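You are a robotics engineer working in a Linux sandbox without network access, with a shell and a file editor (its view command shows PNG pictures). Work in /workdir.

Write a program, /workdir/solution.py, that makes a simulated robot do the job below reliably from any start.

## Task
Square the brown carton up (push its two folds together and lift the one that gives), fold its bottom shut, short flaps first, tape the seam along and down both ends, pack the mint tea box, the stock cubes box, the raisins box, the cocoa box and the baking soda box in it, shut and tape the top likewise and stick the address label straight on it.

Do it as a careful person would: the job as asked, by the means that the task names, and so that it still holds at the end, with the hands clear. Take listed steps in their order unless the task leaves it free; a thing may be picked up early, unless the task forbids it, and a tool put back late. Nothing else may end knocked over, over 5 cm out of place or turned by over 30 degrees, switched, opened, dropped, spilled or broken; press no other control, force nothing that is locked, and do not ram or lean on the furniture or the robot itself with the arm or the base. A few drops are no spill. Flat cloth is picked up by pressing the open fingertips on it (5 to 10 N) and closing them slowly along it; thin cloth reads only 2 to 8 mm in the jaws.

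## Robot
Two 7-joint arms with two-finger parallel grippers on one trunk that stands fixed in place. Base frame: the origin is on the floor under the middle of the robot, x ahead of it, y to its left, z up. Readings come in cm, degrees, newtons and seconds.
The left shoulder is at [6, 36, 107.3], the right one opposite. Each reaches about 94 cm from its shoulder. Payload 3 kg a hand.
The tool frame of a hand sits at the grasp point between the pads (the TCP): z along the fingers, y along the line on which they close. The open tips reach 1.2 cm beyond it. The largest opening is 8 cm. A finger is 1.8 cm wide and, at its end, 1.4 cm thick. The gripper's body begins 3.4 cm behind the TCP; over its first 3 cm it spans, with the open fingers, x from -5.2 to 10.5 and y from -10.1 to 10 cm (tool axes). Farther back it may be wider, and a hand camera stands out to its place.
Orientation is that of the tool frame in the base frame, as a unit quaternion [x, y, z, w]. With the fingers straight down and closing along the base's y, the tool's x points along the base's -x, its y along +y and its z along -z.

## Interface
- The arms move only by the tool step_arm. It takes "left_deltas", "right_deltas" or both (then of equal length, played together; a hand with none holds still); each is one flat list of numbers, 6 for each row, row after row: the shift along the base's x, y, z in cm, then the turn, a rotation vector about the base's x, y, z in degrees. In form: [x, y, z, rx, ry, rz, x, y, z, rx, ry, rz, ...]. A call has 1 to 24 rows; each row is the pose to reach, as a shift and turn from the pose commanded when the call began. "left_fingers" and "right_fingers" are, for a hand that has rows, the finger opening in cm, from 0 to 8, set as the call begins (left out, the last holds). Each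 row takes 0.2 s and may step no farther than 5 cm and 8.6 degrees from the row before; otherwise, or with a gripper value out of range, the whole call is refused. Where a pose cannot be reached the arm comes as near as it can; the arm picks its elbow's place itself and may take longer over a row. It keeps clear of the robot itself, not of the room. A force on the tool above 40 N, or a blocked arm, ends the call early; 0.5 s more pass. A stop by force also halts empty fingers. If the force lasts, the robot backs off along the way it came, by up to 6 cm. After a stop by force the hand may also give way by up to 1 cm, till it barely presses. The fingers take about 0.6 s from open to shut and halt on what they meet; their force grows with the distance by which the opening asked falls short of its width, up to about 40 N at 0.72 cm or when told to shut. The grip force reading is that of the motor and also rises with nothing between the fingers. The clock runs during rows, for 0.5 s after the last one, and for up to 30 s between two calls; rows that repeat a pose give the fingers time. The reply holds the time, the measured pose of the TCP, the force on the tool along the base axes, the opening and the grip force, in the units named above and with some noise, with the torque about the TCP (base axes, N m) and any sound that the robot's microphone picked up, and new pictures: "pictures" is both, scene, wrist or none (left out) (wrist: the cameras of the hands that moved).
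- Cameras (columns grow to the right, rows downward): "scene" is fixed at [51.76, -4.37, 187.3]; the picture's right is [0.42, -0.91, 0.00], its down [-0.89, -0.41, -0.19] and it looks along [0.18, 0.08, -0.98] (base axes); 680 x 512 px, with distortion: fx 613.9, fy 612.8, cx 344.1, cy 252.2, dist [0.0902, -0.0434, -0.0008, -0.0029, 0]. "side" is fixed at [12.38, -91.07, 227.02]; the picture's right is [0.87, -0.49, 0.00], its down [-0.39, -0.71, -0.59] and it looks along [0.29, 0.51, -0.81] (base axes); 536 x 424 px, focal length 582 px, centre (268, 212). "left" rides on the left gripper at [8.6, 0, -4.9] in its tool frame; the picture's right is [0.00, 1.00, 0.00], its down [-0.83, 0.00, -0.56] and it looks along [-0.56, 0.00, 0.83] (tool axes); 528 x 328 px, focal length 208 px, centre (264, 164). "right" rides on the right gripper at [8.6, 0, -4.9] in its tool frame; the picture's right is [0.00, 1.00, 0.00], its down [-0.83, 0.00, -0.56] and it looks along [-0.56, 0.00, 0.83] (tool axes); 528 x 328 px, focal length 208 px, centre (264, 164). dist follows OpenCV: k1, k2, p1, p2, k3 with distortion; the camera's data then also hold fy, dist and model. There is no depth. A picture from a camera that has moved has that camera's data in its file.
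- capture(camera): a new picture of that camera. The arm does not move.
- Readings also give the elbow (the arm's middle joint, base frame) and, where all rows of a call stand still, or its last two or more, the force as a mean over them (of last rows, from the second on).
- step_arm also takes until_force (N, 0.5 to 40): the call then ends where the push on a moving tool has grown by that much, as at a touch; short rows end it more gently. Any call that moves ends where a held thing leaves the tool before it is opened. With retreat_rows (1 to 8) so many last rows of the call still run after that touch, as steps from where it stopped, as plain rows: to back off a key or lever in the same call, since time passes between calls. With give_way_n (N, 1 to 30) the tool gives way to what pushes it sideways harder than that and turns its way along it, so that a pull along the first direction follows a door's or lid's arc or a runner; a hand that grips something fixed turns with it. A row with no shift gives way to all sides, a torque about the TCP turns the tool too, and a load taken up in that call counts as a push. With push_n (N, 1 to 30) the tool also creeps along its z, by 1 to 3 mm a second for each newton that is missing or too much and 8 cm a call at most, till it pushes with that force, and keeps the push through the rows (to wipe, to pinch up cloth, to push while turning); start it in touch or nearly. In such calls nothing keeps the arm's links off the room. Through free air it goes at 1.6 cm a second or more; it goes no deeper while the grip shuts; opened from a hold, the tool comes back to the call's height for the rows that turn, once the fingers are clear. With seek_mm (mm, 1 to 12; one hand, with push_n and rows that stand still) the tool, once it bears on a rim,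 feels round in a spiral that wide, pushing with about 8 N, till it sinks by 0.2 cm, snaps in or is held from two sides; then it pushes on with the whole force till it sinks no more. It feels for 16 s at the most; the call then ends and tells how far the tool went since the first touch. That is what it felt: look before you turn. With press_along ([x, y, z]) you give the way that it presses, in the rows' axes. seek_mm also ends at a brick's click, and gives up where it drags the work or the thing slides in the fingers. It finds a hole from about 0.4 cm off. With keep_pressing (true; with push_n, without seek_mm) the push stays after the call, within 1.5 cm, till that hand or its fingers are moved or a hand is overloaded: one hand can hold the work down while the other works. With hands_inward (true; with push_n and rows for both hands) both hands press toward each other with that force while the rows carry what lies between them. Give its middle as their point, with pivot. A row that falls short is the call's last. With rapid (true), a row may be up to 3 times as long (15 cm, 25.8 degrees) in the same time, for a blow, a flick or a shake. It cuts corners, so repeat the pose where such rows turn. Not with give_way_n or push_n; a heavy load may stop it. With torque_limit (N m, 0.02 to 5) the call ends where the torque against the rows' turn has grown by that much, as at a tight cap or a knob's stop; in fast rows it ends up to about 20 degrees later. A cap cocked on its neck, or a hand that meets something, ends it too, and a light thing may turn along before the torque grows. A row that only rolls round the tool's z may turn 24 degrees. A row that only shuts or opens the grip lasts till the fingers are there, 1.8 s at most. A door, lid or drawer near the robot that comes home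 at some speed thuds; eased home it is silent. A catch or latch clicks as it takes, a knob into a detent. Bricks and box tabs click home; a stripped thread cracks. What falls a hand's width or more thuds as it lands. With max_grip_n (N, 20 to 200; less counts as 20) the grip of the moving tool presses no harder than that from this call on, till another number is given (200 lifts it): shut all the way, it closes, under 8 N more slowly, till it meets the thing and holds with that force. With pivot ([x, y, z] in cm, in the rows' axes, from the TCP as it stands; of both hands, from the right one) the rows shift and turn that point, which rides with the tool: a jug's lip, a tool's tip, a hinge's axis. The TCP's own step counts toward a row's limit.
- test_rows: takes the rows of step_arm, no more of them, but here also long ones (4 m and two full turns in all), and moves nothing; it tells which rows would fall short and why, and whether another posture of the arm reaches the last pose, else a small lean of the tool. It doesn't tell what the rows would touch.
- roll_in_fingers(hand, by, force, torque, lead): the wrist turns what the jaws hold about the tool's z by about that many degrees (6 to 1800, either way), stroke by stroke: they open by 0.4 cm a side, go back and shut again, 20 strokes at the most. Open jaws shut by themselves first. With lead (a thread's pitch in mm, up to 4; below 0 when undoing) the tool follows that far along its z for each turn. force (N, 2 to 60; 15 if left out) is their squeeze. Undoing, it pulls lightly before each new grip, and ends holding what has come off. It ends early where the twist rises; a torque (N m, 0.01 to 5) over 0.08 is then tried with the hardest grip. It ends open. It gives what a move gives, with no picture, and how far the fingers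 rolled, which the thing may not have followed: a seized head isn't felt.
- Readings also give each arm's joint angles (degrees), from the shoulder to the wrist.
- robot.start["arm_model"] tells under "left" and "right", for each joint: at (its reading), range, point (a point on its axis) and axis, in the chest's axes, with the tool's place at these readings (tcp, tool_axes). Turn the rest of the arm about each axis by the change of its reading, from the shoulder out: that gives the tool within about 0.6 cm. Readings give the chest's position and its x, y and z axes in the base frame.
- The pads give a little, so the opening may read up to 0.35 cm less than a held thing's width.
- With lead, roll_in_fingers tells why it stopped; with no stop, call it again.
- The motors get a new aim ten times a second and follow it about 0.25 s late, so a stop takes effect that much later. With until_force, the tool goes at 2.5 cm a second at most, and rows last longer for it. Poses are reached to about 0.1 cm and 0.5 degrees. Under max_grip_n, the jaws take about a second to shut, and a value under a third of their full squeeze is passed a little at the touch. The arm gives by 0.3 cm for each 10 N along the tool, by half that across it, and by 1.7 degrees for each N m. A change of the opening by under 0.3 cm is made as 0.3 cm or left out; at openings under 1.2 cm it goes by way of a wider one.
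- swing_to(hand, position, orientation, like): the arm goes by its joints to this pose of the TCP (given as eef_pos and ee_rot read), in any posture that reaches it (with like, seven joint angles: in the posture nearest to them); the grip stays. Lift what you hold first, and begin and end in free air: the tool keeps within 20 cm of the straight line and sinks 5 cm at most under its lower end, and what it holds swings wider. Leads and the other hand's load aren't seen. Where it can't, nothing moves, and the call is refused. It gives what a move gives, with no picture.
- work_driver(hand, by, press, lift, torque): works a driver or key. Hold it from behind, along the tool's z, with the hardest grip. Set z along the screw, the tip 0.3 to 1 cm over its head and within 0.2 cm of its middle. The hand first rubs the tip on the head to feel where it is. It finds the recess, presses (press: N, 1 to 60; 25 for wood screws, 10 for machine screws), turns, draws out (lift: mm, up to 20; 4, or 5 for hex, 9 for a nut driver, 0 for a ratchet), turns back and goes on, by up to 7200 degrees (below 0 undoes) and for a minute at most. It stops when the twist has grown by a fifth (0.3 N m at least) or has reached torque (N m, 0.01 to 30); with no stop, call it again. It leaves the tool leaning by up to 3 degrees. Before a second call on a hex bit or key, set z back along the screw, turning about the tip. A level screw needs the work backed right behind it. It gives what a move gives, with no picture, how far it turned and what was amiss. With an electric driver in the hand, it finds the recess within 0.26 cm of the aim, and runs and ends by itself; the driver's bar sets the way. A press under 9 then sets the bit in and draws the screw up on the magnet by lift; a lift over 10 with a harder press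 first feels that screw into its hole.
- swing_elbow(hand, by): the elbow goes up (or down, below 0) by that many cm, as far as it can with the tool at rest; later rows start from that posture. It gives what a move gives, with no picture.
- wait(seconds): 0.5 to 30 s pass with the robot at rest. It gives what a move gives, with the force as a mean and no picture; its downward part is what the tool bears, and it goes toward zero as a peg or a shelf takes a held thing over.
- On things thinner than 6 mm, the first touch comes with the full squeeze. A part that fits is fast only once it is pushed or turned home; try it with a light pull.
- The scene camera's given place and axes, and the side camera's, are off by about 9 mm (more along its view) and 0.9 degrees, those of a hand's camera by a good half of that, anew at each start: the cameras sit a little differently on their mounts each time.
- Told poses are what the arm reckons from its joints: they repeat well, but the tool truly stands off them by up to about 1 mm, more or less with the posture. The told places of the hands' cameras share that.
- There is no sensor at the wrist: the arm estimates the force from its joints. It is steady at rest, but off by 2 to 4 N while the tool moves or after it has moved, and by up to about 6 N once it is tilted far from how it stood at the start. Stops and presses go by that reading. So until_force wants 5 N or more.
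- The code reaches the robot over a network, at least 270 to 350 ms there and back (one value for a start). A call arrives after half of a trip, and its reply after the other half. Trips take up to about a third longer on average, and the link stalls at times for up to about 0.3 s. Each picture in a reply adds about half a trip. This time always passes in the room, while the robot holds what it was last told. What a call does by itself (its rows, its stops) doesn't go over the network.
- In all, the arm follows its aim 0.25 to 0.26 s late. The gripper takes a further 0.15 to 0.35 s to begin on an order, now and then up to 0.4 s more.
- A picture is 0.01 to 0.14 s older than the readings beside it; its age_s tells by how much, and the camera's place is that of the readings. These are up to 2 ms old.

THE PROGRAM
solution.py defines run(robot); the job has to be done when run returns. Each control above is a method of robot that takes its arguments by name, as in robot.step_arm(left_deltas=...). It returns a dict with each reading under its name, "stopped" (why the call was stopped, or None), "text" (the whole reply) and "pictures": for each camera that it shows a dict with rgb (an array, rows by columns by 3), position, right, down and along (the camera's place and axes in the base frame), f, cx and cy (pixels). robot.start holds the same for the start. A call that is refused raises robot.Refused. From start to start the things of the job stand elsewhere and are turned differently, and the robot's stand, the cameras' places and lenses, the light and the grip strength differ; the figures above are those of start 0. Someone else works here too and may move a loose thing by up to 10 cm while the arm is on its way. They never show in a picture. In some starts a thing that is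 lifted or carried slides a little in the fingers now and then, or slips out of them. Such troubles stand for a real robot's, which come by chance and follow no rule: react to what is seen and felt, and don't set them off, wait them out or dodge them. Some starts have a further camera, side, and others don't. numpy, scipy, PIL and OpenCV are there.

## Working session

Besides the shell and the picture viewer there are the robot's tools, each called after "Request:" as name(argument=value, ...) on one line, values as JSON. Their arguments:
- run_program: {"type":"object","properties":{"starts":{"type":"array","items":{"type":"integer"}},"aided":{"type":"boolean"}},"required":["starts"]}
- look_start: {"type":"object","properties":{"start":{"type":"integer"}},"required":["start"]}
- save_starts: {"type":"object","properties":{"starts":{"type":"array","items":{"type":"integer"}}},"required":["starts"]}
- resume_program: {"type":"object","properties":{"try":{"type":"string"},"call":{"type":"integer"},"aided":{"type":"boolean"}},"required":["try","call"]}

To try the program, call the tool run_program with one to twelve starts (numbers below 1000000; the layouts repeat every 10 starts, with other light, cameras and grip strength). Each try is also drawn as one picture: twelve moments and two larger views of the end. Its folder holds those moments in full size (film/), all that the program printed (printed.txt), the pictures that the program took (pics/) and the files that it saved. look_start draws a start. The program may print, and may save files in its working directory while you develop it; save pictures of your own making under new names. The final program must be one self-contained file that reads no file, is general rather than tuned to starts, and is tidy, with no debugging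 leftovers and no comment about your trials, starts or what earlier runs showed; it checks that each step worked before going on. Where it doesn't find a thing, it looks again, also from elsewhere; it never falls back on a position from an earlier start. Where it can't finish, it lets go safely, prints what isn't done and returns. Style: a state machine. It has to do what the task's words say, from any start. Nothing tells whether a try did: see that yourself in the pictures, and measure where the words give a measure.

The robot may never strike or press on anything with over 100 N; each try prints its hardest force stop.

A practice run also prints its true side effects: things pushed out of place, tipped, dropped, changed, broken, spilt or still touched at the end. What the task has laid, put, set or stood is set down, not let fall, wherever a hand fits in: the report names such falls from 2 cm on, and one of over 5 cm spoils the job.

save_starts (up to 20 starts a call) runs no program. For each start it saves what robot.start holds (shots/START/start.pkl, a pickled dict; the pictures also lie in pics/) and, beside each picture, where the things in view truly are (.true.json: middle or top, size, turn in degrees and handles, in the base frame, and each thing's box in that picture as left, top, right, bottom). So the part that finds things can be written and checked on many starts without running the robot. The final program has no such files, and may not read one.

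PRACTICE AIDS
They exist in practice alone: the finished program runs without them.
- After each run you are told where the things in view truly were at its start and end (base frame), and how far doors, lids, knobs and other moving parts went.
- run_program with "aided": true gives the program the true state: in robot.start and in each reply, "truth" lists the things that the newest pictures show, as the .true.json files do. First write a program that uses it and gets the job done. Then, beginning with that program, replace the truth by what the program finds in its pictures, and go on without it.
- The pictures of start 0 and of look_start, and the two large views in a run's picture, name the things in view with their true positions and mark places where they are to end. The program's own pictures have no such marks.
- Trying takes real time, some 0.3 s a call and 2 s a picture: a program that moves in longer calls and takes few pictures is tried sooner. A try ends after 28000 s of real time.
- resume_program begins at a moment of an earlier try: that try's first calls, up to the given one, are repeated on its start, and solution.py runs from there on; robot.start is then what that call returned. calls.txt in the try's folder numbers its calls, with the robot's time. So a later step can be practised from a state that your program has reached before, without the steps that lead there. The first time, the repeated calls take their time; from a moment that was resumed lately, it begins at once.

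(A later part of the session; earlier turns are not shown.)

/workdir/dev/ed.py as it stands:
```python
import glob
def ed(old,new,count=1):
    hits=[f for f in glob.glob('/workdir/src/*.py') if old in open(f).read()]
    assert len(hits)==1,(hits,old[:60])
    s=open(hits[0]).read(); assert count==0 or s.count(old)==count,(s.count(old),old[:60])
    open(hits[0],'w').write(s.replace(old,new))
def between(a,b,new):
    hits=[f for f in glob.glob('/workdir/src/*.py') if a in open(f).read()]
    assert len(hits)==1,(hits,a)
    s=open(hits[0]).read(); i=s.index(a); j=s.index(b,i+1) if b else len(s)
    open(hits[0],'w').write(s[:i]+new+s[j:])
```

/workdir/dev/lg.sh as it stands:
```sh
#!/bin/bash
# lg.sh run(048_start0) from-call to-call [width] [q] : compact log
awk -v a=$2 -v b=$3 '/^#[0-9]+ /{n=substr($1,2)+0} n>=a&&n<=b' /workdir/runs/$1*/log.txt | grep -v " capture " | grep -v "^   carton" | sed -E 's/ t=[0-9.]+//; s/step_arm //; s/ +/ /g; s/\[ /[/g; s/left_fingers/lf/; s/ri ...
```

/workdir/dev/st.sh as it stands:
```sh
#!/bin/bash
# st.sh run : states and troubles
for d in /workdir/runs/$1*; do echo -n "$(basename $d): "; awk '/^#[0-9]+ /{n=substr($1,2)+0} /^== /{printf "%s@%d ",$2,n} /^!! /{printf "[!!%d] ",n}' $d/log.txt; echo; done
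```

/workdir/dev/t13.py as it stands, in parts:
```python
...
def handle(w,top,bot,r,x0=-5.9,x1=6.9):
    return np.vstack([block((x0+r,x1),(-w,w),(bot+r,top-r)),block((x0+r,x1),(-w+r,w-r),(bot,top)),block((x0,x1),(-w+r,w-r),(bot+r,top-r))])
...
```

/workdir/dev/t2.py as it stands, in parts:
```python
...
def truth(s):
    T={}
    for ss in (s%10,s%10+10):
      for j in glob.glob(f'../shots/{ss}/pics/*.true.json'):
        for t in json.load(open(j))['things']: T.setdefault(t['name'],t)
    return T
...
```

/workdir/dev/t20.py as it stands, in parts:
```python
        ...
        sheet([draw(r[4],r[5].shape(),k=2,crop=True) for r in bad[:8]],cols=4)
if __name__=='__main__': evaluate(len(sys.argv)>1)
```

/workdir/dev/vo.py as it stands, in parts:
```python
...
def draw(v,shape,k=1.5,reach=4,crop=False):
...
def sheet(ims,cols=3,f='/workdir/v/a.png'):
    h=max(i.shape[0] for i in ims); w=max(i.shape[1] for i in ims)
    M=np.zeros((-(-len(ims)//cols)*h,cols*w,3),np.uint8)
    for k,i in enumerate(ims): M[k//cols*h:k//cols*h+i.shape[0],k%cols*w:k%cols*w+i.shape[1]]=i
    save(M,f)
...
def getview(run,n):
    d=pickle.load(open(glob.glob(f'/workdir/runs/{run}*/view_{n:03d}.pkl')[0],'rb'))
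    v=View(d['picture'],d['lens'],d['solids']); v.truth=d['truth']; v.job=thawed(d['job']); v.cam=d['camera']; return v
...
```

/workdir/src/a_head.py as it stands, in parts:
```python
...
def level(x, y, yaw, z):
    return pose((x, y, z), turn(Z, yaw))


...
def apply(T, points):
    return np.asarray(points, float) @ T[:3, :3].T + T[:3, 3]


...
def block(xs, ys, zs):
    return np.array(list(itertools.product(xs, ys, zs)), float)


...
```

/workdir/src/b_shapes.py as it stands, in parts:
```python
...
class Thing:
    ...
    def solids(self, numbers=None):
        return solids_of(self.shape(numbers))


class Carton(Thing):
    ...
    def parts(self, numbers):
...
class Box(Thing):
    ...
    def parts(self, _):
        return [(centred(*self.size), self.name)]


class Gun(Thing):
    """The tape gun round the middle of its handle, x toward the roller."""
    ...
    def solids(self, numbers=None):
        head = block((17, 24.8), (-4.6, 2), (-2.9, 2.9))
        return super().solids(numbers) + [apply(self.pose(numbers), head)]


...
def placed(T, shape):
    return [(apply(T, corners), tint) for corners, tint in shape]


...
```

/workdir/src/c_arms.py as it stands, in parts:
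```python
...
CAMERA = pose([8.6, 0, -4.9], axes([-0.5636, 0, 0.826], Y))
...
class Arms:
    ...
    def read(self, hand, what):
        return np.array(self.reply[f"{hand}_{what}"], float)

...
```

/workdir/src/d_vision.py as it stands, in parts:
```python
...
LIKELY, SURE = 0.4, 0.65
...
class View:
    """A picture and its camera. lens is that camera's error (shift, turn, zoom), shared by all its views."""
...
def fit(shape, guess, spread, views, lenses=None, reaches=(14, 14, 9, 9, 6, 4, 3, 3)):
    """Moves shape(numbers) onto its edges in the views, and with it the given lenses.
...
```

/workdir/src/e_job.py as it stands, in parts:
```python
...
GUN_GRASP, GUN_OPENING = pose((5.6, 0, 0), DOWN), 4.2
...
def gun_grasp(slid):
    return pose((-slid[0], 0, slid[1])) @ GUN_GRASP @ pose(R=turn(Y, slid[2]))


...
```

Request:
run_program(starts=[30,31,32,33], aided=true)

```text
start 30: the program ran to its end; ended at 628 s after 258 calls; force stops 0; side effects: none; picture: runs/083_start30/film.png
truly, at the start (base frame, cm): brown carton middle [72.5, 9.3, 74.2], turned -103.0 degrees; mint tea box middle [76.3, 29.6, 76.0], turned 160.0 degrees; brown carton inside top [68.2, 10.3, 81.8], turned -103.0 degrees; stock cubes box middle [65.1, 37.7, 75.3], turned 131.0 degrees; raisins box middle [93.8, 38.0, 75.6], turned -46.0 degrees; cocoa box middle [76.9, 38.8, 76.0], turned 24.0 degrees; baking soda box middle [88.9, 29.0, 75.5], turned 17.0 degrees; address label middle [62.3, -39.7, 81.5], turned -101.0 degrees; brown carton back bottom flap middle [60.5, -3.4, 75.1], turned to 0.0 degrees (shut 90.0, open 0.0); brown carton back wall middle [69.1, -5.4, 75.1], turned to 178.0 degrees (shut 90.0, open 0.0); brown carton front bottom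 flap middle [63.8, 11.2, 74.2], turned to 0.0 degrees (shut 90.0, open 0.0); brown carton back top flap middle [77.8, -7.3, 75.1], turned to 0.0 degrees (shut 90.0, open 0.0); brown carton left bottom flap middle [65.0, 14.6, 74.8], turned to 0.0 degrees (shut 90.0, open 0.0); label feeder middle [64.9, -40.1, 77.7], turned -101.0 degrees; green tape gun middle [80.2, -22.5, 76.9], turned -4.0 degrees; brown carton left wall middle [73.3, 12.7, 74.8], turned to 2.0 degrees (shut 90.0, open 0.0)
truly, at the end (base frame, cm): brown carton middle [67.6, 6.3, 86.6], turned 172.0 degrees; mint tea box middle [82.4, 32.2, 76.0], turned 45.0 degrees; brown carton inside top [66.6, -1.3, 91.1], turned 172.0 degrees; stock cubes box middle [65.1, 37.7, 75.3], turned 131.0 degrees; raisins box middle [93.8, 38.0, 75.6], turned -46.0 degrees; cocoa box middle [76.9, 38.8, 76.0], turned 24.0 degrees; baking soda box middle [88.9, 29.0, 75.5], turned 17.0 degrees; address label middle [62.3, -39.7, 81.5], turned -101.0 degrees; label feeder middle [64.9, -40.1, 77.7], turned -101.0 degrees; brown carton back wall middle [64.8, -8.8, 86.6], turned to 92.6 degrees (shut 90.0, open 0.0); brown carton right wall middle [55.2, 0.4, 86.6], turned to 87.4 degrees (shut 90.0, open 0.0); brown carton right bottom flap middle [58.9, -0.3, 91.1], turned to 93.1 degrees (shut 90.0, open 0.0); brown carton back bottom flap middle [65.4, -5.0, 91.7], turned to 90.4 degrees (shut 90.0, open 0.0)
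truly, parts that move: brown carton back bottom flap turns from 90 (shut) to 0 (open) degrees: 0 at the start, -2.3 to 90.4 on the way, 90.4 at the end; brown carton back wall turns from 90 (shut) to 0 (open) degrees: 178 at the start, 45 to 178 on the way, 92.6 at the end; brown carton front bottom flap turns from 90 (shut) to 0 (open) degrees: 0 at the start, -1.4 to 90.4 on the way, 90.4 at the end; brown carton back top flap turns from 90 (shut) to 0 (open) degrees: 0 at the start, 0 to 2 on the way, 1 at the end; brown carton left bottom flap turns from 90 (shut) to 0 (open) degrees: 0 at the start, 0 to 155.3 on the way, 93.7 at the end; brown carton left wall turns from 90 (shut) to 0 (open) degrees: 2 at the start, 2 to 135 on the way, 87.4 at the end; brown carton right wall turns from 90 (shut) to 0 (open) degrees: 2 at the start, 2 to 135 on the way, 87.4 at the end; brown carton right top flap turns from 90 (shut) to 0 (open) degrees: -0 at the start, -0 to -0 on the way, -0 at the end
tape: the gun has left the fingers
tape: the gun has left the fingers
tape: the gun has left the fingers
tape: the gun has left the fingers
Giving up: too many tries
Not done: tape its bottom; pack the boxes; fold its top shut; tape its top; stick the label on

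start 31: the program ran to its end; ended at 431 s after 189 calls; force stops 0; side effects: lp gun is still touched; picture: runs/083_start31/film.png
truly, at the start (base frame, cm): mint tea box middle [83.2, 30.3, 76.0], turned 168.0 degrees; brown carton inside top [66.5, 15.5, 81.8], turned -90.0 degrees; stock cubes box middle [59.7, 45.1, 75.3], turned 111.0 degrees; raisins box middle [69.4, 36.4, 75.6], turned 167.0 degrees; cocoa box middle [82.6, 39.1, 76.0], turned 175.0 degrees; baking soda box middle [89.3, 21.3, 75.5], turned -49.0 degrees; address label middle [74.1, -33.5, 81.5], turned -95.0 degrees; brown carton back bottom flap middle [62.1, 0.5, 75.1], turned to 0.0 degrees (shut 90.0, open 0.0); brown carton right bottom flap middle [62.5, -3.0, 74.4], turned to -0.0 degrees (shut 90.0, open 0.0); brown carton back wall middle [71.0, 0.5, 75.1], turned to 178.0 degrees (shut 90.0, open 0.0); green tape gun middle [70.5, -17.2, 76.9], turned -7.0 degrees; brown carton front bottom flap middle [62.1, 15.5, 74.2], turned to 0.0 degrees (shut 90.0, open 0.0); brown carton left bottom flap middle [62.5, 19.0, 74.8], turned to 0.0 degrees (shut 90.0, open 0.0); brown carton back top flap middle [79.9, 0.5, 75.1], turned to 0.0 degrees (shut 90.0, open 0.0); brown carton left wall middle [71.0, 19.0, 74.8], turned to 2.0 degrees (shut 90.0, open 0.0)
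truly, at the end (base frame, cm): brown carton middle [65.4, 11.3, 86.6], turned 172.0 degrees; mint tea box middle [73.3, 45.0, 76.0], turned 90.0 degrees; brown carton inside top [64.4, 3.7, 91.1], turned 172.0 degrees; stock cubes box middle [59.7, 45.1, 75.3], turned 111.0 degrees; raisins box middle [69.4, 36.4, 75.6], turned 167.0 degrees; cocoa box middle [82.6, 39.1, 76.0], turned 175.0 degrees; baking soda box middle [89.3, 21.3, 75.5], turned -49.0 degrees; address label middle [74.1, -33.5, 81.5], turned -95.0 degrees; green tape gun middle [43.1, -29.8, 120.7], turned 53.0 degrees; brown carton right wall middle [53.0, 5.2, 86.6], turned to 87.5 degrees (shut 90.0, open 0.0); brown carton right bottom flap middle [56.8, 4.6, 91.0], turned to 94.8 degrees (shut 90.0, open 0.0); brown carton front bottom flap middle [64.9, 7.5, 91.7], turned to 90.4 degrees (shut 90.0, open 0.0); brown carton right top flap middle [53.0, 5.2, 78.2], turned to -0.0 degrees (shut 90.0, open 0.0)
truly, parts that move: brown carton back bottom flap turns from 90 (shut) to 0 (open) degrees: 0 at the start, -2.5 to 90.4 on the way, 90.4 at the end; brown carton right bottom flap turns from 90 (shut) to 0 (open) degrees: -0 at the start, -0 to 157.2 on the way, 94.8 at the end; brown carton back wall turns from 90 (shut) to 0 (open) degrees: 178 at the start, 45 to 178 on the way, 92.5 at the end; brown carton front bottom flap turns from 90 (shut) to 0 (open) degrees: 0 at the start, -1.4 to 90.4 on the way, 90.4 at the end; brown carton left bottom flap turns from 90 (shut) to 0 (open) degrees: 0 at the start, 0 to 151.7 on the way, 91.5 at the end; brown carton back top flap turns from 90 (shut) to 0 (open) degrees: 0 at the start, -0.1 to 1.7 on the way, 1.7 at the end; brown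 carton left wall turns from 90 (shut) to 0 (open) degrees: 2 at the start, 2 to 135 on the way, 87.5 at the end; brown carton right wall turns from 90 (shut) to 0 (open) degrees: 2 at the start, 2 to 135 on the way, 87.5 at the end
tape: the gun has left the fingers
return_gun: the right arm does not reach that far
Giving up: the right arm does not reach that far
Not done: tape its bottom; pack the boxes; fold its top shut; tape its top; stick the label on

start 32: the program ran to its end; ended at 988 s after 452 calls; force stops 4, the hardest at 49 N; side effects: none; picture: runs/083_start32/film.png
truly, at the start (base frame, cm): brown carton middle [67.9, -2.0, 74.2], turned -70.0 degrees; mint tea box middle [75.6, 26.7, 76.0], turned -86.0 degrees; brown carton inside top [63.7, -3.5, 81.8], turned -70.0 degrees; stock cubes box middle [63.5, 16.4, 75.3], turned -5.0 degrees; raisins box middle [65.0, 30.9, 75.6], turned 44.0 degrees; cocoa box middle [92.5, 30.8, 76.0], turned 11.0 degrees; baking soda box middle [88.5, 19.9, 75.5], turned 106.0 degrees; address label middle [65.4, -49.0, 81.5], turned -90.0 degrees; brown carton back bottom flap middle [64.6, -19.1, 75.1], turned to 0.0 degrees (shut 90.0, open 0.0); brown carton right bottom flap middle [66.2, -22.3, 74.4], turned to -0.0 degrees (shut 90.0, open 0.0); brown carton back wall middle [73.0, -16.1, 75.1], turned to 178.0 degrees (shut 90.0, open 0.0); brown carton front bottom flap middle [59.5, -5.0, 74.2], turned to 0.0 degrees (shut 90.0, open 0.0); green tape gun middle [78.1, -33.3, 76.9], turned -2.0 degrees; brown carton left bottom flap middle [58.7, -1.6, 74.8], turned to 0.0 degrees (shut 90.0, open 0.0); brown carton back top flap middle [81.3, -13.0, 75.1], turned to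 0.0 degrees (shut 90.0, open 0.0); label feeder middle [68.0, -49.0, 77.7], turned -90.0 degrees
truly, at the end (base frame, cm): brown carton middle [68.7, 7.2, 86.6], turned 165.0 degrees; mint tea box middle [75.6, 26.7, 76.0], turned -86.0 degrees; brown carton inside top [66.7, -0.3, 91.1], turned 165.0 degrees; stock cubes box middle [64.1, 20.4, 75.3], turned 45.0 degrees; raisins box middle [65.0, 30.9, 75.6], turned 44.0 degrees; cocoa box middle [92.5, 30.8, 76.0], turned 11.0 degrees; baking soda box middle [88.5, 19.9, 75.5], turned 106.0 degrees; address label middle [65.4, -49.0, 81.5], turned -90.0 degrees; brown carton right wall middle [55.6, 2.7, 86.6], turned to 87.5 degrees (shut 90.0, open 0.0); brown carton right bottom flap middle [59.2, 1.6, 91.0], turned to 95.2 degrees (shut 90.0, open 0.0); brown carton back wall middle [64.1, -7.5, 86.6], turned to 92.5 degrees (shut 90.0, open 0.0); brown carton back bottom flap middle [65.1, -3.8, 91.7], turned to 90.4 degrees (shut 90.0, open 0.0)
truly, parts that move: brown carton back bottom flap turns from 90 (shut) to 0 (open) degrees: 0 at the start, -2.4 to 90.5 on the way, 90.4 at the end; brown carton right bottom flap turns from 90 (shut) to 0 (open) degrees: -0 at the start, -0 to 154.4 on the way, 95.2 at the end; brown carton back wall turns from 90 (shut) to 0 (open) degrees: 178 at the start, 45 to 178 on the way, 92.5 at the end; brown carton front bottom flap turns from 90 (shut) to 0 (open) degrees: 0 at the start, -1.4 to 90.4 on the way, 90.3 at the end; brown carton left bottom flap turns from 90 (shut) to 0 (open) degrees: 0 at the start, 0 to 154.4 on the way, 93 at the end; brown carton back top flap turns from 90 (shut) to 0 (open) degrees: 0 at the start, -0.1 to 1.5 on the way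, 0.2 at the end; brown carton left wall turns from 90 (shut) to 0 (open) degrees: 2 at the start, 2 to 135 on the way, 87.5 at the end; brown carton left top flap turns from 90 (shut) to 0 (open) degrees: 0 at the start, 0 to 1.5 on the way, 1.4 at the end
tape: the gun has slid in the fingers
check_tape: tape is missing
check_tape: tape is missing
check_tape: tape is missing
tape: the gun has slid in the fingers
tape: a move ended early: stopped in row 24 (right hand): the held thing left the tool; the commanded pose is now the measured one
take_gun: a move ended early: stopped in row 14 (right hand): the force on the tool passed its limit at 40 N (the readings are from after the stop); the commanded pose is now the measured one
take_gun: a move ended early: stopped in row 14 (right hand): the force on the tool passed its limit at 40 N (the readings are from after the stop); the commanded pose is now the measured one
take_gun: a move ended early: stopped in row 14 (right hand): the force on the tool passed its limit at 49 N (the readings are from after the stop); the commanded pose is now the measured one
take_gun: a move ended early: stopped in row 14 (right hand): the force on the tool passed its limit at 40 N (the readings are from after the stop); the commanded pose is now the measured one
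Giving up: too many tries
Not done: tape its bottom; pack the boxes; fold its top shut; tape its top; stick the label on

start 33: the program ran to its end; ended at 600 s after 276 calls; force stops 0; side effects: none; picture: runs/083_start33/film.png
truly, at the start (base frame, cm): mint tea box middle [57.7, 35.3, 76.0], turned -165.0 degrees; brown carton inside top [66.5, 20.5, 81.8], turned -90.0 degrees; stock cubes box middle [62.7, 50.3, 75.3], turned -129.0 degrees; raisins box middle [88.7, 26.0, 75.6], turned -89.0 degrees; cocoa box middle [69.6, 39.8, 76.0], turned -124.0 degrees; baking soda box middle [84.0, 48.5, 75.5], turned -159.0 degrees; address label middle [61.5, -28.0, 81.5], turned -90.0 degrees; brown carton left bottom flap middle [62.5, 24.0, 74.8], turned to 0.0 degrees (shut 90.0, open 0.0); brown carton front bottom flap middle [62.1, 20.5, 74.2], turned to 0.0 degrees (shut 90.0, open 0.0); brown carton left wall middle [71.0, 24.0, 74.8], turned to 2.0 degrees (shut 90.0, open 0.0); brown carton right bottom flap middle [62.5, 2.0, 74.4], turned to -0.0 degrees (shut 90.0, open 0.0); brown carton back bottom flap middle [62.1, 5.5, 75.1], turned to 0.0 degrees (shut 90.0, open 0.0); brown carton left top flap middle [79.5, 24.0, 74.8], turned to 0.0 degrees (shut 90.0, open 0.0); brown carton front top flap middle [79.9, 20.5, 74.2], turned to 0.0 degrees (shut 90.0, open 0.0); label feeder middle [64.1, -28.0, 77.7], turned -90.0 degrees
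truly, at the end (base frame, cm): brown carton middle [62.7, 13.3, 86.6], turned 171.0 degrees; mint tea box middle [57.0, 44.2, 76.0], turned -135.0 degrees; brown carton inside top [61.4, 5.8, 91.1], turned 171.0 degrees; stock cubes box middle [62.7, 50.3, 75.3], turned -129.0 degrees; raisins box middle [88.7, 26.0, 75.6], turned -89.0 degrees; cocoa box middle [69.0, 43.9, 76.0], turned -180.0 degrees; baking soda box middle [84.0, 48.5, 75.5], turned -159.0 degrees; address label middle [61.5, -28.0, 81.5], turned -90.0 degrees; brown carton right wall middle [50.1, 7.6, 86.6], turned to 87.4 degrees (shut 90.0, open 0.0); brown carton right bottom flap middle [53.8, 6.9, 91.2], turned to 92.3 degrees (shut 90.0, open 0.0); brown carton front bottom flap middle [62.0, 9.6, 91.7], turned to 90.4 degrees (shut 90.0, open 0.0); label feeder middle [64.1, -28.0, 77.7], turned -90.0 degrees; yellow ramekin middle [61.0, -43.0, 75.6], turned -90.0 degrees; brown carton right top flap middle [50.1, 7.6, 78.2], turned to -0.0 degrees (shut 90.0, open 0.0); drawer peg middle [59.0, -56.9, 78.9], turned -90.0 degrees; brown carton back bottom flap middle [60.2, 2.1, 91.7], turned to 90.4 degrees (shut 90.0, open 0.0)
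truly, parts that move: brown carton left bottom flap turns from 90 (shut) to 0 (open) degrees: 0 at the start, 0 to 155.8 on the way, 94 at the end; brown carton front bottom flap turns from 90 (shut) to 0 (open) degrees: 0 at the start, -1.5 to 90.4 on the way, 90.4 at the end; brown carton left wall turns from 90 (shut) to 0 (open) degrees: 2 at the start, 2 to 135 on the way, 87.4 at the end; brown carton right bottom flap turns from 90 (shut) to 0 (open) degrees: -0 at the start, -0 to 153 on the way, 92.3 at the end; brown carton back bottom flap turns from 90 (shut) to 0 (open) degrees: 0 at the start, -2.5 to 90.4 on the way, 90.4 at the end; brown carton left top flap turns from 90 (shut) to 0 (open) degrees: 0 at the start, 0 to 0 on the way, 0 at the end; brown carton front top flap turns from 90 (shut) to 0 (open) degrees: 0 at the start, 0 to 1.3 on the way, 0.9 at the end; brown carton right wall turns from 90 (shut) to 0 (open) degrees: 2 at the start, 2 to 135 on the way, 87.4 at the end
tape: the tape does not stick
return_gun: the fingers do not get round the gun's handle
tape: the tape does not stick
tape: a move ended early: stopped in row 5 (right hand): the held thing left the tool; the commanded pose is now the measured one
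tape: the tape does not stick
Giving up: too many tries
Not done: tape its bottom; pack the boxes; fold its top shut; tape its top; stick the label on
```

```bash
cd /workdir/dev; ./st.sh 083 | sed 's/survey.*fold_long_flaps@[0-9]* take_gun/.. take_gun/'; for s in 30 31 32 33; do echo "--- $s"; awk '/^#[0-9]+ /{n=substr($1,2)+0} /^== take_gun/{on=1} on&&(/fit \?/||/^!!/||/^==/||/heard/){ if($0~/heard/){match($0,/heard:.*/); print n, substr($0,RSTART,30)} else print n,$0}' ../runs/083_start$s/log.txt | sed -E 's/ +/ /g; s/fit \? 1 views//' | head -26 | cut -c1-80 | paste -sd'|'; done
```

```text
083_start30: .. take_gun@91 tape@99 [!!123] take_gun@134 tape@142 [!!166] take_gun@176 tape@184 [!!208] take_gun@219 tape@227 [!!252] 
083_start31: .. take_gun@93 tape@102 [!!131] take_gun@143 tape@153 return_gun@183 [!!185] 
083_start32: .. take_gun@91 tape@107 [!!115] take_gun@125 tape@141 return_gun@168 check_tape@179 [!!189] take_gun@195 tape@211 return_gun@238 check_tape@249 [!!260] take_gun@265 tape@296 return_gun@323 check_tape@334 [!!345] take_gun@350 tape@366 [!!374] take_gun@384 tape@400 [!!401] take_gun@409 [!!430] take_gun@435 [!!437] take_gun@442 [!!444] take_gun@449 [!!451] 
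083_start33: .. take_gun@98 tape@115 [!!126] take_gun@137 tape@145 return_gun@172 [!!179] take_gun@184 tape@202 [!!213] take_gun@224 tape@232 [!!233] take_gun@240 tape@258 [!!269] 
--- 30
91 == take_gun|98  [0 0 0] -> [ 0.1 0.1 -0.3] 1.00|99 == tape|107  [0 0 0] -> [ 0.5 0.1 -1.1] 0.95|109 heard: rip|110 heard: rip|112  [0 0 0] -> [ 0.7 0. -3. ] 0.90|113 heard: rip ; stopped in row 14|114 heard: rip, rip|119  [0 0 0] -> [ 0.7 0.2 -3.3] 0.89|120 heard: rip, rip, rip|123  [0 0 0] -> [0. 0. 0.] 0.00|123  [ 0 0 15] -> [-0. 0. 16.8] 0.17|123  [ 0 0 35] -> [ 0. 0. 35.] 0.00|123  [ 0 0 60] -> [ 0. 0. 60.] 0.00|123  [3 0 0] -> [ 2.9 0.5 -0.6] 0.34|123  [ 3 0 15] -> [ 3.1 -0.2 5.7] 0.30|123  [ 3 0 35] -> [ 3.1 -0.7 10.7] 0.30|123  [ 3 0 60] -> [ 3. 0. 60.] 0.00|123  [6 0 0] -> [6. 0. 0.] 0.00|123  [ 6 0 15] -> [ 6. 0. 15.] 0.00|123  [ 6 0 35] -> [ 6. 0. 35.] 0.00|123  [ 6 0 60] -> [ 6. 0. 60.] 0.00|123  [10 0 0] -> [10. 0. 0.] 0.00|123  [10 0 15] -> [10. 0. 15.] 0.00|123  [10 0 35] -> [10. 0. 35.] 0.00
--- 31
93 == take_gun|101  [0 0 0] -> [0.1 0.2 0.5] 0.75|102 == tape|111  [0 0 0] -> [ 0.4 0.2 -1.6] 0.90|113 heard: rip|114 heard: rip, rip|116  [0 0 0] -> [0.5 0.2 0.1] 0.62|116  [ 0 0 15] -> [0.5 0.2 0.2] 0.61|116  [ 0 0 35] -> [ 0. 0. 35.] 0.00|116  [ 0 0 60] -> [ 0. 0. 60.] 0.00|116  [3 0 0] -> [3. 0.2 0.1] 0.24|116  [ 3 0 15] -> [ 2.6 -0.5 1.8] 0.34|116  [ 3 0 35] -> [ 3. 0. 35.] 0.00|116  [ 3 0 60] -> [ 3. 0. 60.] 0.00|116  [6 0 0] -> [6. 0. 0.] 0.00|116  [ 6 0 15] -> [ 6. 0. 15.] 0.00|116  [ 6 0 35] -> [ 6. 0. 35.] 0.00|116  [ 6 0 60] -> [ 6. 0. 60.] 0.00|116  [10 0 0] -> [10. 0. 0.] 0.00|116  [10 0 15] -> [10. 0. 15.] 0.00|116  [10 0 35] -> [10. 0. 35.] 0.00|116  [10 0 60] -> [10. 0. 60.] 0.00|118 heard: rip, rip|123  [0 0 0] -> [ 0.1 -0.1 0.6] 0.72|124 heard: rip, rip, rip|127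  [0 0 0] -> [0. 0. 0.] 0.00
--- 32
91 == take_gun|106  [0 0 0] -> [-0.2 0. -2.4] 0.62|106  [ 0 0 15] -> [-0.2 0.4 2.4] 0.63|106  [ 0 0 35] -> [-0.2 -0.2 -1. ] 0.61|106  [ 0 0 60] -> [-0.2 0.4 2.7] 0.63|106  [3 0 0] -> [ 2.5 -0.1 -1.6] 0.23|106  [ 3 0 15] -> [2.3 0.1 5. ] 0.35|106  [ 3 0 35] -> [ 2.8 -1. 7. ] 0.29|106  [ 3 0 60] -> [ 3. -1.3 41.1] 0.01|106  [6 0 0] -> [6. 0. 0.] 0.00|106  [ 6 0 15] -> [ 6. -0.1 8.1] 0.29|106  [ 6 0 35] -> [ 6. 0. 35.] 0.00|106  [ 6 0 60] -> [ 6. 0. 60.] 0.00|106  [10 0 0] -> [10. 0. 0.] 0.00|106  [10 0 15] -> [10. 0. 15.] 0.00|106  [10 0 35] -> [10. 0. 35.] 0.00|106  [10 0 60] -> [10. 0. 60.] 0.00|107 == tape|115  [0 0 0] -> [ 0.4 1.4 -1.7] 0.54|115  [ 0 0 15] -> [-0.3 0.1 14.9] 0.47|115  [ 0 0 35] -> [-0.8 -0.3 21. ] 0.47|115  [ 0 0 60] -> [-0.7 -0.5 51.1] 0.18|115  [3 0 0] -> [2.8 0.3 7.6] 0.34|115  [ 3 0 15] -> [ 2.8 0.2 20.1] 0.38|115  [ 3 0 35] -> [ 3. -0.2 30.6] 0.34|115  [ 3 0 60] -> [ 3. -0.2 56.2] 0.22
--- 33
98 == take_gun|114  [0 0 0] -> [-0. 0.1 -0.3] 1.00|115 == tape|123  [0 0 0] -> [-0.4 -0.3 0.4] 0.91|126 !! the tape does not stick|137 == take_gun|144  [0 0 0] -> [-0.2 0.1 0.2] 1.00|145 == tape|153  [0 0 0] -> [-0.5 -0.3 0.6] 0.86|155 heard: rip|158  [0 0 0] -> [-0.4 -0.2 2.1] 0.96|159 heard: snap, rip ; stopped in |160 heard: rip, rip|165  [0 0 0] -> [-0.4 -0. 1.7] 0.81|166 heard: rip, rip, rip|169  [0 0 0] -> [0. 0. 0.] 0.00|169  [ 0 0 15] -> [ 0. 0. 15.] 0.00|169  [ 0 0 35] -> [ 0. 0. 35.] 0.00|169  [ 0 0 60] -> [ 0. 0. 60.] 0.00|169  [3 0 0] -> [2.8 0. 0.2] 0.84|172 == return_gun|173 heard: snap|179 !! the fingers do not get round the gun's handle|184 == take_gun|201  [0 0 0] -> [ 0.1 0.2 -0.5] 1.00|202 == tape
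```

```bash
cd /workdir/dev; cat > t23.py <<'E'
exec(open('/workdir/dev/vo.py').read())
ims=[]
for a in sys.argv[1:]:
    run,n=a.split(':'); v=getview(run,int(n))
    T=v.told@np.linalg.inv(CAMERA); t=v.truth.get('green tape gun')
    if t: print(a,{k:t[k] for k in t if k not in('name','box')}, 'tcp',T[:3,3],'gun by hand',(T@np.linalg.inv(GUN_GRASP))[:3,3])
    ims.append(draw(v,placed(T@np.linalg.inv(GUN_GRASP),Gun([0,0,0]).parts()),k=1))
sheet(ims,3)
E
python3 t23.py 083_start30:98 083_start30:119 083_start30:123 083_start33:165 083_start33:169 083_start32:115
```

```text
083_start30:98 {'centre': [80.2, -22.4, 76.9], 'size': [30.7, 12.5, 5.8], 'yaw': -4.0, 'tilt': 0, 'foot_top_z': [74.0, 79.8], 'handles': [[70.8, -23.5, 76.9]]} tcp [ 76.33 -23.86  76.81] gun by hand [ 70.74 -23.48  76.81]
083_start30:119 {'centre': [73.6, -2.1, 107.8], 'size': [30.7, 12.5, 5.8], 'yaw': -28.0, 'tilt': 87, 'foot_top_z': [91.6, 124.0], 'handles': [[70.6, -1.1, 116.8]]} tcp [ 71.3   -1.42 111.18] gun by hand [ 70.55  -1.02 116.71]
083_start30:123 {'centre': [40.2, 4.2, 98.3], 'size': [30.7, 12.5, 5.8], 'yaw': -13.0, 'tilt': 90, 'foot_top_z': [89.4, 107.2], 'handles': [[30.9, 6.4, 98.3]]} tcp [36.18  5.17 97.21] gun by hand [30.82  6.46 98.21]
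083_start33:165 {'centre': [68.3, 5.0, 107.8], 'size': [30.7, 12.5, 5.8], 'yaw': 1.0, 'tilt': 91, 'foot_top_z': [91.6, 123.9], 'handles': [[65.3, 5.2, 116.8]]} tcp [ 66.22   5.18 110.99] gun by hand [ 65.44   5.11 116.54]
083_start33:169 {'centre': [34.7, 10.2, 98.3], 'size': [30.7, 12.5, 5.8], 'yaw': -7.0, 'tilt': 91, 'foot_top_z': [89.3, 107.2], 'handles': [[25.3, 11.4, 98.3]]} tcp [30.99 10.66 97.14] gun by hand [25.52 11.3  98.15]
083_start32:115 {'centre': [86.7, -1.8, 101.6], 'size': [30.7, 12.5, 5.8], 'yaw': 82.0, 'tilt': 97, 'foot_top_z': [86.0, 117.2], 'handles': [[84.8, -2.8, 110.9]]} tcp [ 84.36  -4.69 104.78] gun by hand [ 84.35  -4.7  110.38]
```

View /workdir/v/a.png

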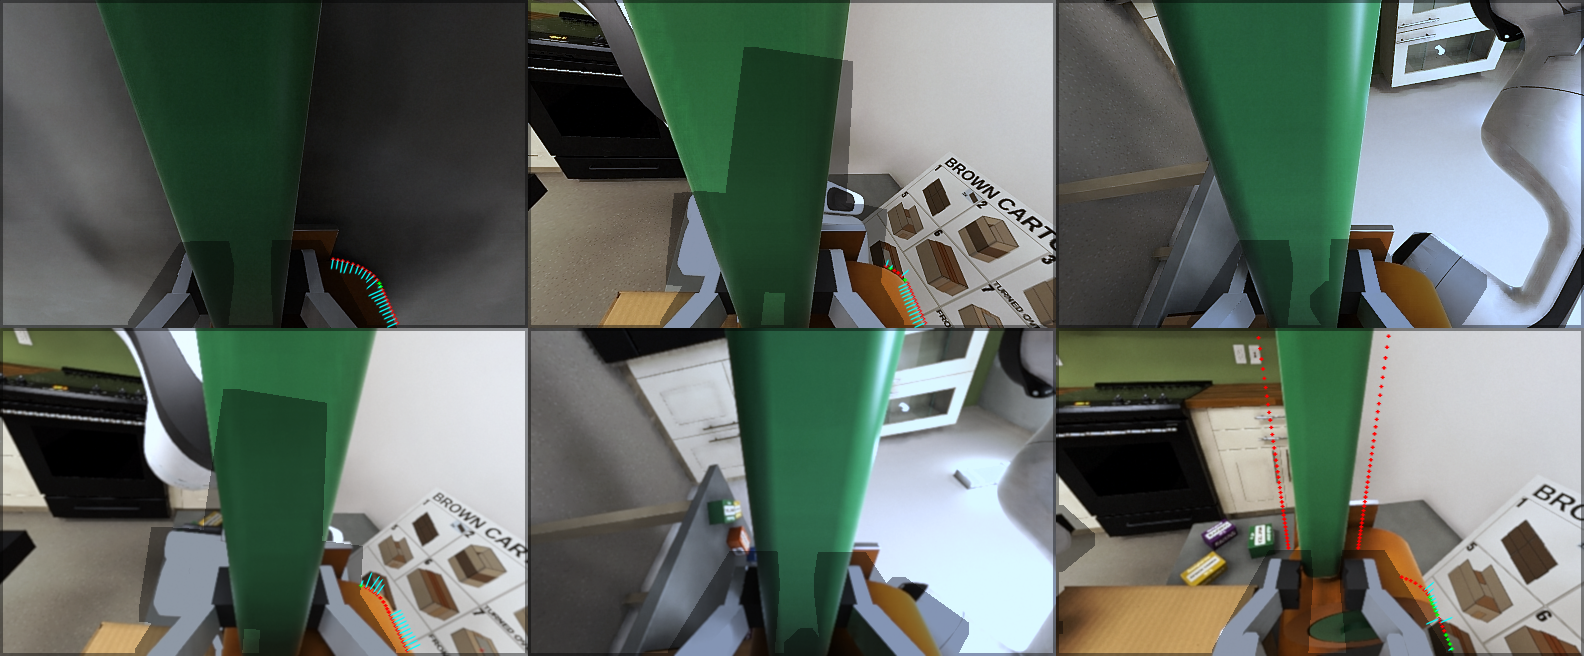

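```bash
cd /workdir/dev; cat > t24.py <<'E'
exec(open('/workdir/dev/vo.py').read())
import os
def load():
    L=[]
    for f in sorted(glob.glob('/workdir/runs/0[5-9][0-9]*/view_*.pkl')+glob.glob('/workdir/runs/1[0-9][0-9]*/view_*.pkl')):
        d=pickle.load(open(f,'rb'))
        if d['camera']!='right': continue
        h=d['job'][2].get('held',{}).get('right')
        t=d['truth'].get('green tape gun')
        if not h or h[1]!='tape gun' or not t or 'handles' not in t: continue
        v=View(d['picture'],d['lens'],d['solids']); T=v.told@np.linalg.inv(CAMERA)
        G=T@np.linalg.inv(GUN_GRASP); a,c=apply(np.linalg.inv(G),[t['handles'][0],t['centre']])
        ang=np.degrees(np.arctan2(-(c-a)[2],(c-a)[0]))
        L.append((f[14:-4].replace('/view_',':'),dict(picture=d['picture'],lens=d['lens'],solids=d['solids']),a,c,ang))
    pickle.dump(L,open('gunviews.pkl','wb'))
if not os.path.exists('gunviews.pkl') or 'new' in sys.argv: load()
L=pickle.load(open('gunviews.pkl','rb'))
def trueslid(a,c):
    from scipy.optimize import least_squares
    r=least_squares(lambda s:(apply(GUN_GRASP@np.linalg.inv(gun_grasp(s)),[[0,0,0],[9.36,1.75,0]])-[a,c]).ravel(),[0,0,0]); return r.x,np.abs(r.fun).max()
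if __name__=='__main__' and 'list' in sys.argv:
    print(len(L)); print(np.median([l[3]-l[2] for l in L],0))
    for n,d,a,c,ang in L:
        s,r=trueslid(a,c)
        if np.abs(s/[.3,.3,2]).max()>1 or r>.3: print(n,s,r.round(1),end=' | ')
E
python3 t24.py new list
```

```text
86
[9.35 1.72 0.01]
062_start16:112 [ 3.17 -0.84  0.04] 0.2 | 063_start20:096 [-0.42  0.15 -0.17] 0.1 | 063_start22:123 [ -0.14  -0.32 -12.01] 0.1 | 063_start22:149 [ -0.15  -0.06 -12.54] 0.2 | 063_start22:183 [ -0.15  -0.13 -11.73] 0.2 | 063_start22:217 [ -0.17  -0.15 -10.62] 0.2 | 063_start25:307 [-0.33 -0.08 -0.07] 0.2 | 063_start26:114 [-0.35  0.12 -3.57] 0.1 | 063_start27:109 [-0.34  0.02 -0.48] 0.2 | 063_start29:104 [-0.3  -0.08 -0.11] 0.0 | 063_start29:374 [-0.34 -0.09  0.08] 0.1 | 083_start31:180 [ 0.19 -0.01  1.34] 0.7 | 083_start32:115 [-0.17  2.78 -7.93] 0.1 | 083_start32:374 [ 0.03  2.41 -0.83] 0.2 | 083_start33:144 [-0.37 -0.12  0.35] 0.1 | 083_start33:210 [-0.14  0.06 -2.89] 0.1 | 083_start33:231 [-0.35 -0.2   0.06] 0.0 | 083_start33:257 [-0.35 -0.16  0.08] 0.1 | 
```

```bash
cd /workdir/dev; ./lg.sh 083_start32 104 115 170 m | grep -v "fit ?"; echo; ./lg.sh 083_start32 149 168 200 | grep -v "fit ? 1 views \[ *[0-9]* *0 *[1-9]"| grep -v "fit ? 1 views \[ *[1-9]"
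```

```text
#104 until_force=10 |r p=[77.3 -34.8 77.0] F=[-0.9 0.6 0.6] M=[-0.12, 0.01, -0.05] 
#105 rf=0.0 |r p=[77.3 -34.8 77.0] F=[-1.0 0.8 0.6] M=[-0.36, -0.35, -0.22] 
#107 |r p=[77.3 -34.8 79.6] F=[2.8 0.3 1.4] M=[-0.16, 0.33, -0.16] 
== tape
#108 |r p=[81.4 -22.5 104.9] F=[0.4 2.5 -2.1] M=[-0.22, 0.27, -0.29] 
#109 |r p=[81.4 -22.5 104.9] F=[0.4 2.1 -2.3] M=[-0.2, 0.27, -0.29] 
#110 swing_elbow hand=right by=25 |r p=[81.4 -22.5 104.9] F=[-0.4 2.1 -1.4] M=[-0.32, 0.18, -0.24] right hand OOR: row 1
 fit carton 1 views [66.2 -1.5 -10.1 87.3 52.0 96.0 52.7 92.9] -> [66.2 -1.5 -10.1 87.3 51.9 96.0 52.6 92.9] 0.97
#112 |r p=[84.5 -4.8 104.9] F=[-0.3 1.5 -0.3] M=[-0.36, 0.21, -0.3] 
#113 lf=4.0 |l p=[58.0 0.1 100.4] F=[-1.9 -1.2 0.5] M=[-0.02, -0.19, -0.03] 
#114 |l p=[57.9 0.0 93.3] F=[-1.0 -0.1 8.5] M=[-0.11, -0.17, 0.12] 
!! the gun has slid in the fingers

 fit ? 1 views [0 0 0] -> [0.2 -0.4 0.0] 0.59
#150 |r p=[82.3 -4.1 105.2] F=[0.4 1.1 -0.4] 
#151 |r p=[81.0 -4.0 105.4] F=[5.8 0.7 -0.6] heard: rip
#152 |r p=[80.8 -3.9 110.3] F=[2.9 1.4 2.2] heard: rip, rip
#153 |r p=[77.1 -3.2 112.6] F=[0.4 2.1 -1.4] 
 fit ? 1 views [0 0 0] -> [0.6 0.0 -3.6] 0.63
#155 until_force=6 |r p=[77.0 -3.3 111.3] F=[0.3 1.8 0.9] stopped in row 17 TOUCH
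#156 |r p=[71.2 -2.5 111.3] F=[0.5 2.7 5.6] 
#157 |l p=[73.0 2.6 95.4] F=[-2.0 1.0 -0.5] 
#158 |l p=[73.0 2.6 95.4] F=[-2.8 -0.6 -0.1] 
#159 swing_elbow hand=left by=25 |l p=[73.0 2.6 95.5] F=[-1.7 0.2 0.4] left hand OOR: row 1
#160 |l p=[73.0 2.5 93.3] F=[-5.6 2.4 12.9] 
 fit ? 1 views [0 0 0] -> [0.6 -0.0 -3.6] 0.62
#162 |r p=[58.3 -0.7 110.8] F=[-2.6 2.6 4.9] heard: snap, rip, rip, rip
#163 |r p=[35.8 3.2 97.3] F=[0.5 2.4 -1.1] 
#164 |l p=[70.1 -2.3 93.3] F=[-3.8 1.4 10.8] 
 fit ? 1 views [0 0 0] -> [-0.4 -0.2 2.2] 0.91
#166 |r p=[38.8 3.6 93.2] F=[-11.2 2.7 -0.1] heard: rip, rip, rip
#167 |r p=[45.1 2.4 102.7] F=[0.3 0.2 -2.2] 
#168 |l p=[73.9 19.4 101.4] F=[-1.5 0.0 0.2] 
== return_gun
```

```bash
cd /workdir/dev; cat sh.py | head -20; python3 sh.py 083_start32 110,149,170,172,174,175 0.8 3
```

```text
exec(open('/workdir/dev/vo.py').read())
run=sys.argv[1]; ns=sorted(int(f[-7:-4]) for f in glob.glob(f'/workdir/runs/{run}*/view_*.pkl'))
a=sys.argv[2]
ns=[n for n in ns if int(a.split('-')[0])<=n<=int(a.split('-')[1])] if '-' in a else [int(n) for n in a.split(',')]
k=float(sys.argv[3]) if len(sys.argv)>3 else 0.75
vs=[getview(run,n) for n in ns]; print([(n,v.cam) for n,v in zip(ns,vs)])
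sheet([cv2.resize(np.clip(v.rgb if v.cam!='scene' else v.rgb[90:418,80:608],0,255).astype(np.uint8),None,fx=k,fy=k,interpolation=cv2.INTER_AREA if k<1 else cv2.INTER_CUBIC) for v in vs],cols=int(sys.argv[4]) if len(sys.argv)>4 else 3)Traceback (most recent call last):
  File "/workdir/dev/sh.py", line 6, in <module>
    vs=[getview(run,n) for n in ns]; print([(n,v.cam) for n,v in zip(ns,vs)])
        ~~~~~~~^^^^^^^
  File "<string>", line 39, in getview
IndexError: list index out of range
```

```bash
cd /workdir/dev; python3 - <<'E'
from ed import *
between('''        handle = np.vstack([block((-5.3, 6.9)''','''    def solids(self, numbers=None):
        head''','''        handle = [np.vstack([block(long, (-1.1, 1.1), (-1, 1)), block(long, (-0.45, 0.45), (-1.6, 1.6))]) for long in ((-5.3, -1), (-1, 6.9))]
        butt = block((-5.9,), (-0.45, 0.45), (-1, 1))
        return [(np.array(rim), "roll"), (np.vstack([handle[0], butt]), "handle"), (handle[1], "handle")]

''')
E
cat > t25.py <<'E'
exec(open('/workdir/dev/t24.py').read().replace("'new' in sys.argv","False"))
G=Gun([0,0,0])
def est(d):
    v=View(d['picture'],d['lens'],d['solids'][6:12]); T=v.told@np.linalg.inv(CAMERA)
    shape=lambda s: placed(T@np.linalg.inv(gun_grasp(s)),G.parts())
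    slid,sup=np.zeros(3),0
    for guess in itertools.product((0,3,6),(0,2.5),(0,-15,15,35)):
        if sup<SURE: slid,sup=max((slid,sup),fit(shape,guess,[2,1,8],[v],reaches=(20,14,14,9,9,6,4,3,3)),key=lambda f:f[1])
    return slid,sup,v,shape(slid)
R=collections.defaultdict(list); ims=[]
for n,d,a,c,ang in L:
    s,r=trueslid(a,c); e,sup,v,sh=est(d); R[n.split(':')[0]].append((n[-3:],e-s,sup,v,sh))
D=[]
for k,l in R.items():
    e=np.array([x[1] for x in l]); m=np.median(e,0); dd=e-m; lat=dd[:,1]+np.radians(dd[:,2])*18
    print(k[4:],len(l),m,'dev',np.abs(dd).max(0),'lat',np.abs(lat).max().round(2),'sup',min(x[2] for x in l).round(2))
    D+=[(abs(a)+abs(b[0]),k,x) for a,b,x in zip(lat,dd,l)]
D.sort(key=lambda r:-r[0]); print([(r[1],r[2][0]) for r in D[:6]])
sheet([draw(r[2][3],r[2][4],k=1) for r in D[:6]],3)
E
python3 t25.py
```

```text
start16 2 [ 0.06  0.24 -1.35] dev [0.21 0.18 1.83] lat 0.4 sup 0.86
start20 1 [ 0.15 -0.29 -0.12] dev [0. 0. 0.] lat 0.0 sup 0.66
start21 1 [-0.05  0.14  2.38] dev [0. 0. 0.] lat 0.0 sup 0.63
start22 4 [0.37 0.14 0.93] dev [0.06 0.11 1.44] lat 0.55 sup 0.71
start23 2 [ 1.47  0.21 -2.66] dev [1.25 0.29 2.04] lat 0.36 sup 0.67
start24 1 [ 0.27 -0.03 -0.31] dev [0. 0. 0.] lat 0.0 sup 0.95
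start25 2 [-0.1   0.34  4.14] dev [0.01 0.01 0.02] lat 0.01 sup 0.63
start26 2 [ 0.26  0.43 -4.79] dev [0.03 0.62 4.12] lat 0.68 sup 0.67
start27 1 [ 0.06  0.01 -0.66] dev [0. 0. 0.] lat 0.0 sup 0.69
start28 2 [0.28 0.01 1.27] dev [0.   0.02 0.29] lat 0.07 sup 0.93
start29 3 [ 0.37  0.11 -0.36] dev [0.02 0.03 0.44] lat 0.16 sup 0.94
start30 20 [ 0.39  0.03 -1.7 ] dev [0.09 0.07 0.73] lat 0.18 sup 0.7
start31 13 [ 0.28  0.07 -1.38] dev [ 5.46  1.8  39.9 ] lat 14.33 sup 0.41
start32 20 [ 0.13  0.23 -0.44] dev [0.15 0.12 2.04] lat 0.7 sup 0.81
start33 12 [-0.05 -0.12 -0.09] dev [0.23 0.21 1.07] lat 0.3 sup 0.73
[('083_start31', '180'), ('083_start31', '116'), ('083_start31', '174'), ('063_start23', '133'), ('063_start23', '199'), ('083_start31', '123')]
```

View /workdir/v/a.png

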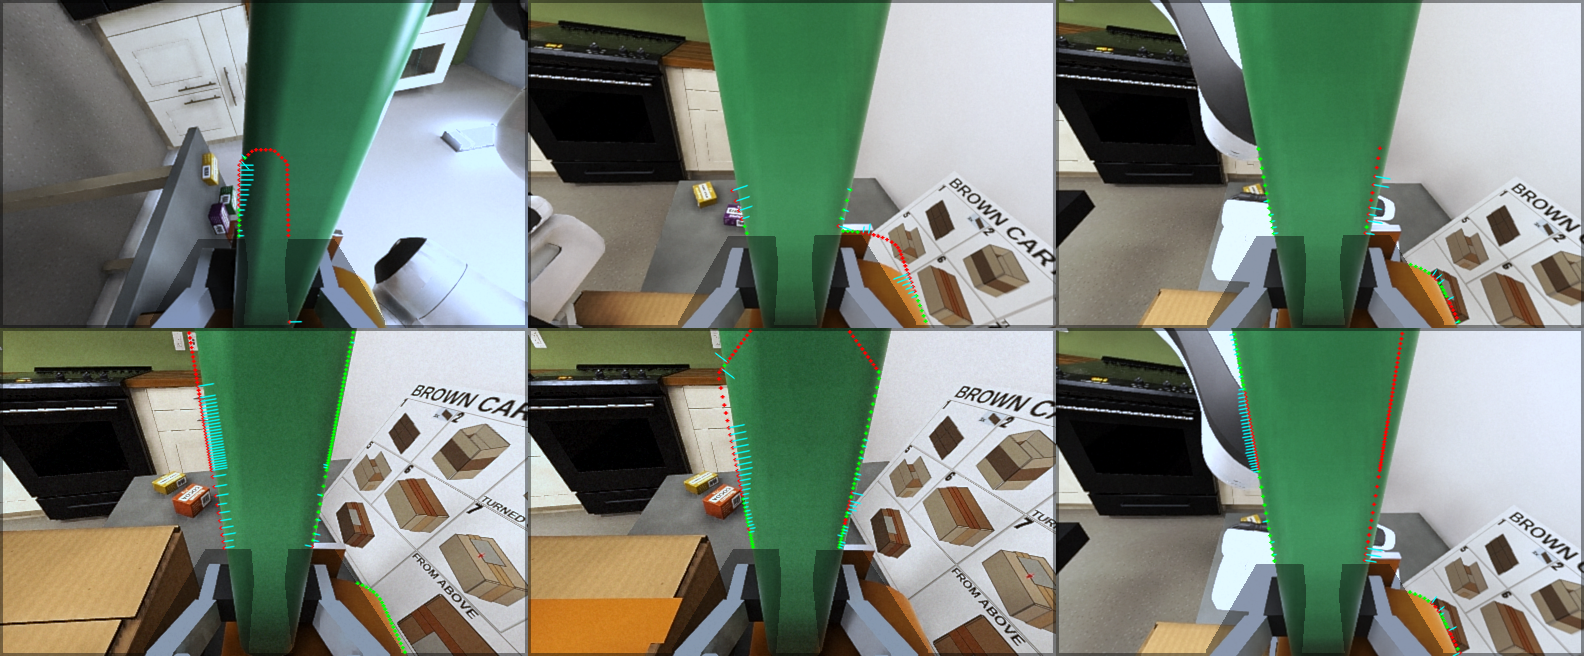

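```bash
cd /workdir/dev; python3 - <<'E'
s=open('t25.py').read()
s=s.replace("T@np.linalg.inv(gun_grasp(s))","T@level(0,s[3],s[4],0)@np.linalg.inv(gun_grasp(s))").replace("(0,-15,15,35)):","(0,-15,15,35),(0,),(0,)):").replace("[2,1,8]","[2,1,8,.3,3]").replace("return slid,sup","return slid[:3],sup").replace("np.zeros(3),0","np.zeros(5),0")
open('t25.py','w').write(s)
E
python3 t25.py
```

```text
start16 2 [-0.04  0.27 -1.49] dev [0.12 0.04 0.53] lat 0.13 sup 0.87
start20 1 [ 0.28 -0.13  0.57] dev [0. 0. 0.] lat 0.0 sup 0.98
start21 1 [ 0.22  0.08 -0.37] dev [0. 0. 0.] lat 0.0 sup 1.0
start22 4 [0.28 0.11 1.25] dev [0.12 0.18 2.48] lat 0.96 sup 0.72
start23 2 [0.2  0.   0.07] dev [0.03 0.01 0.08] lat 0.03 sup 0.98
start24 1 [ 0.26  0.   -0.18] dev [0. 0. 0.] lat 0.0 sup 0.95
start25 2 [0.03 0.12 0.95] dev [0.03 0.   0.01] lat 0.0 sup 1.0
start26 2 [ 0.18 -0.06 -0.23] dev [0.1  0.05 0.16] lat 0.0 sup 0.92
start27 1 [0.23 0.13 0.06] dev [0. 0. 0.] lat 0.0 sup 0.9
start28 2 [ 0.41  0.08 -0.34] dev [0.04 0.07 0.66] lat 0.14 sup 0.94
start29 3 [0.24 0.15 0.16] dev [0.07 0.11 0.68] lat 0.1 sup 0.98
start30 20 [ 0.14  0.02 -0.6 ] dev [0.31 0.06 0.58] lat 0.14 sup 0.81
start31 13 [ 0.08  0.08 -0.74] dev [0.9  0.24 4.09] lat 1.28 sup 0.59
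start32 20 [-0.06  0.18 -0.22] dev [0.33 0.29 2.02] lat 0.43 sup 0.9
start33 12 [ 0.   -0.02 -0.07] dev [0.21 0.21 1.28] lat 0.25 sup 0.85
[('083_start31', '180'), ('063_start22', '123'), ('083_start32', '374'), ('083_start32', '115'), ('063_start22', '149'), ('083_start31', '101')]
```

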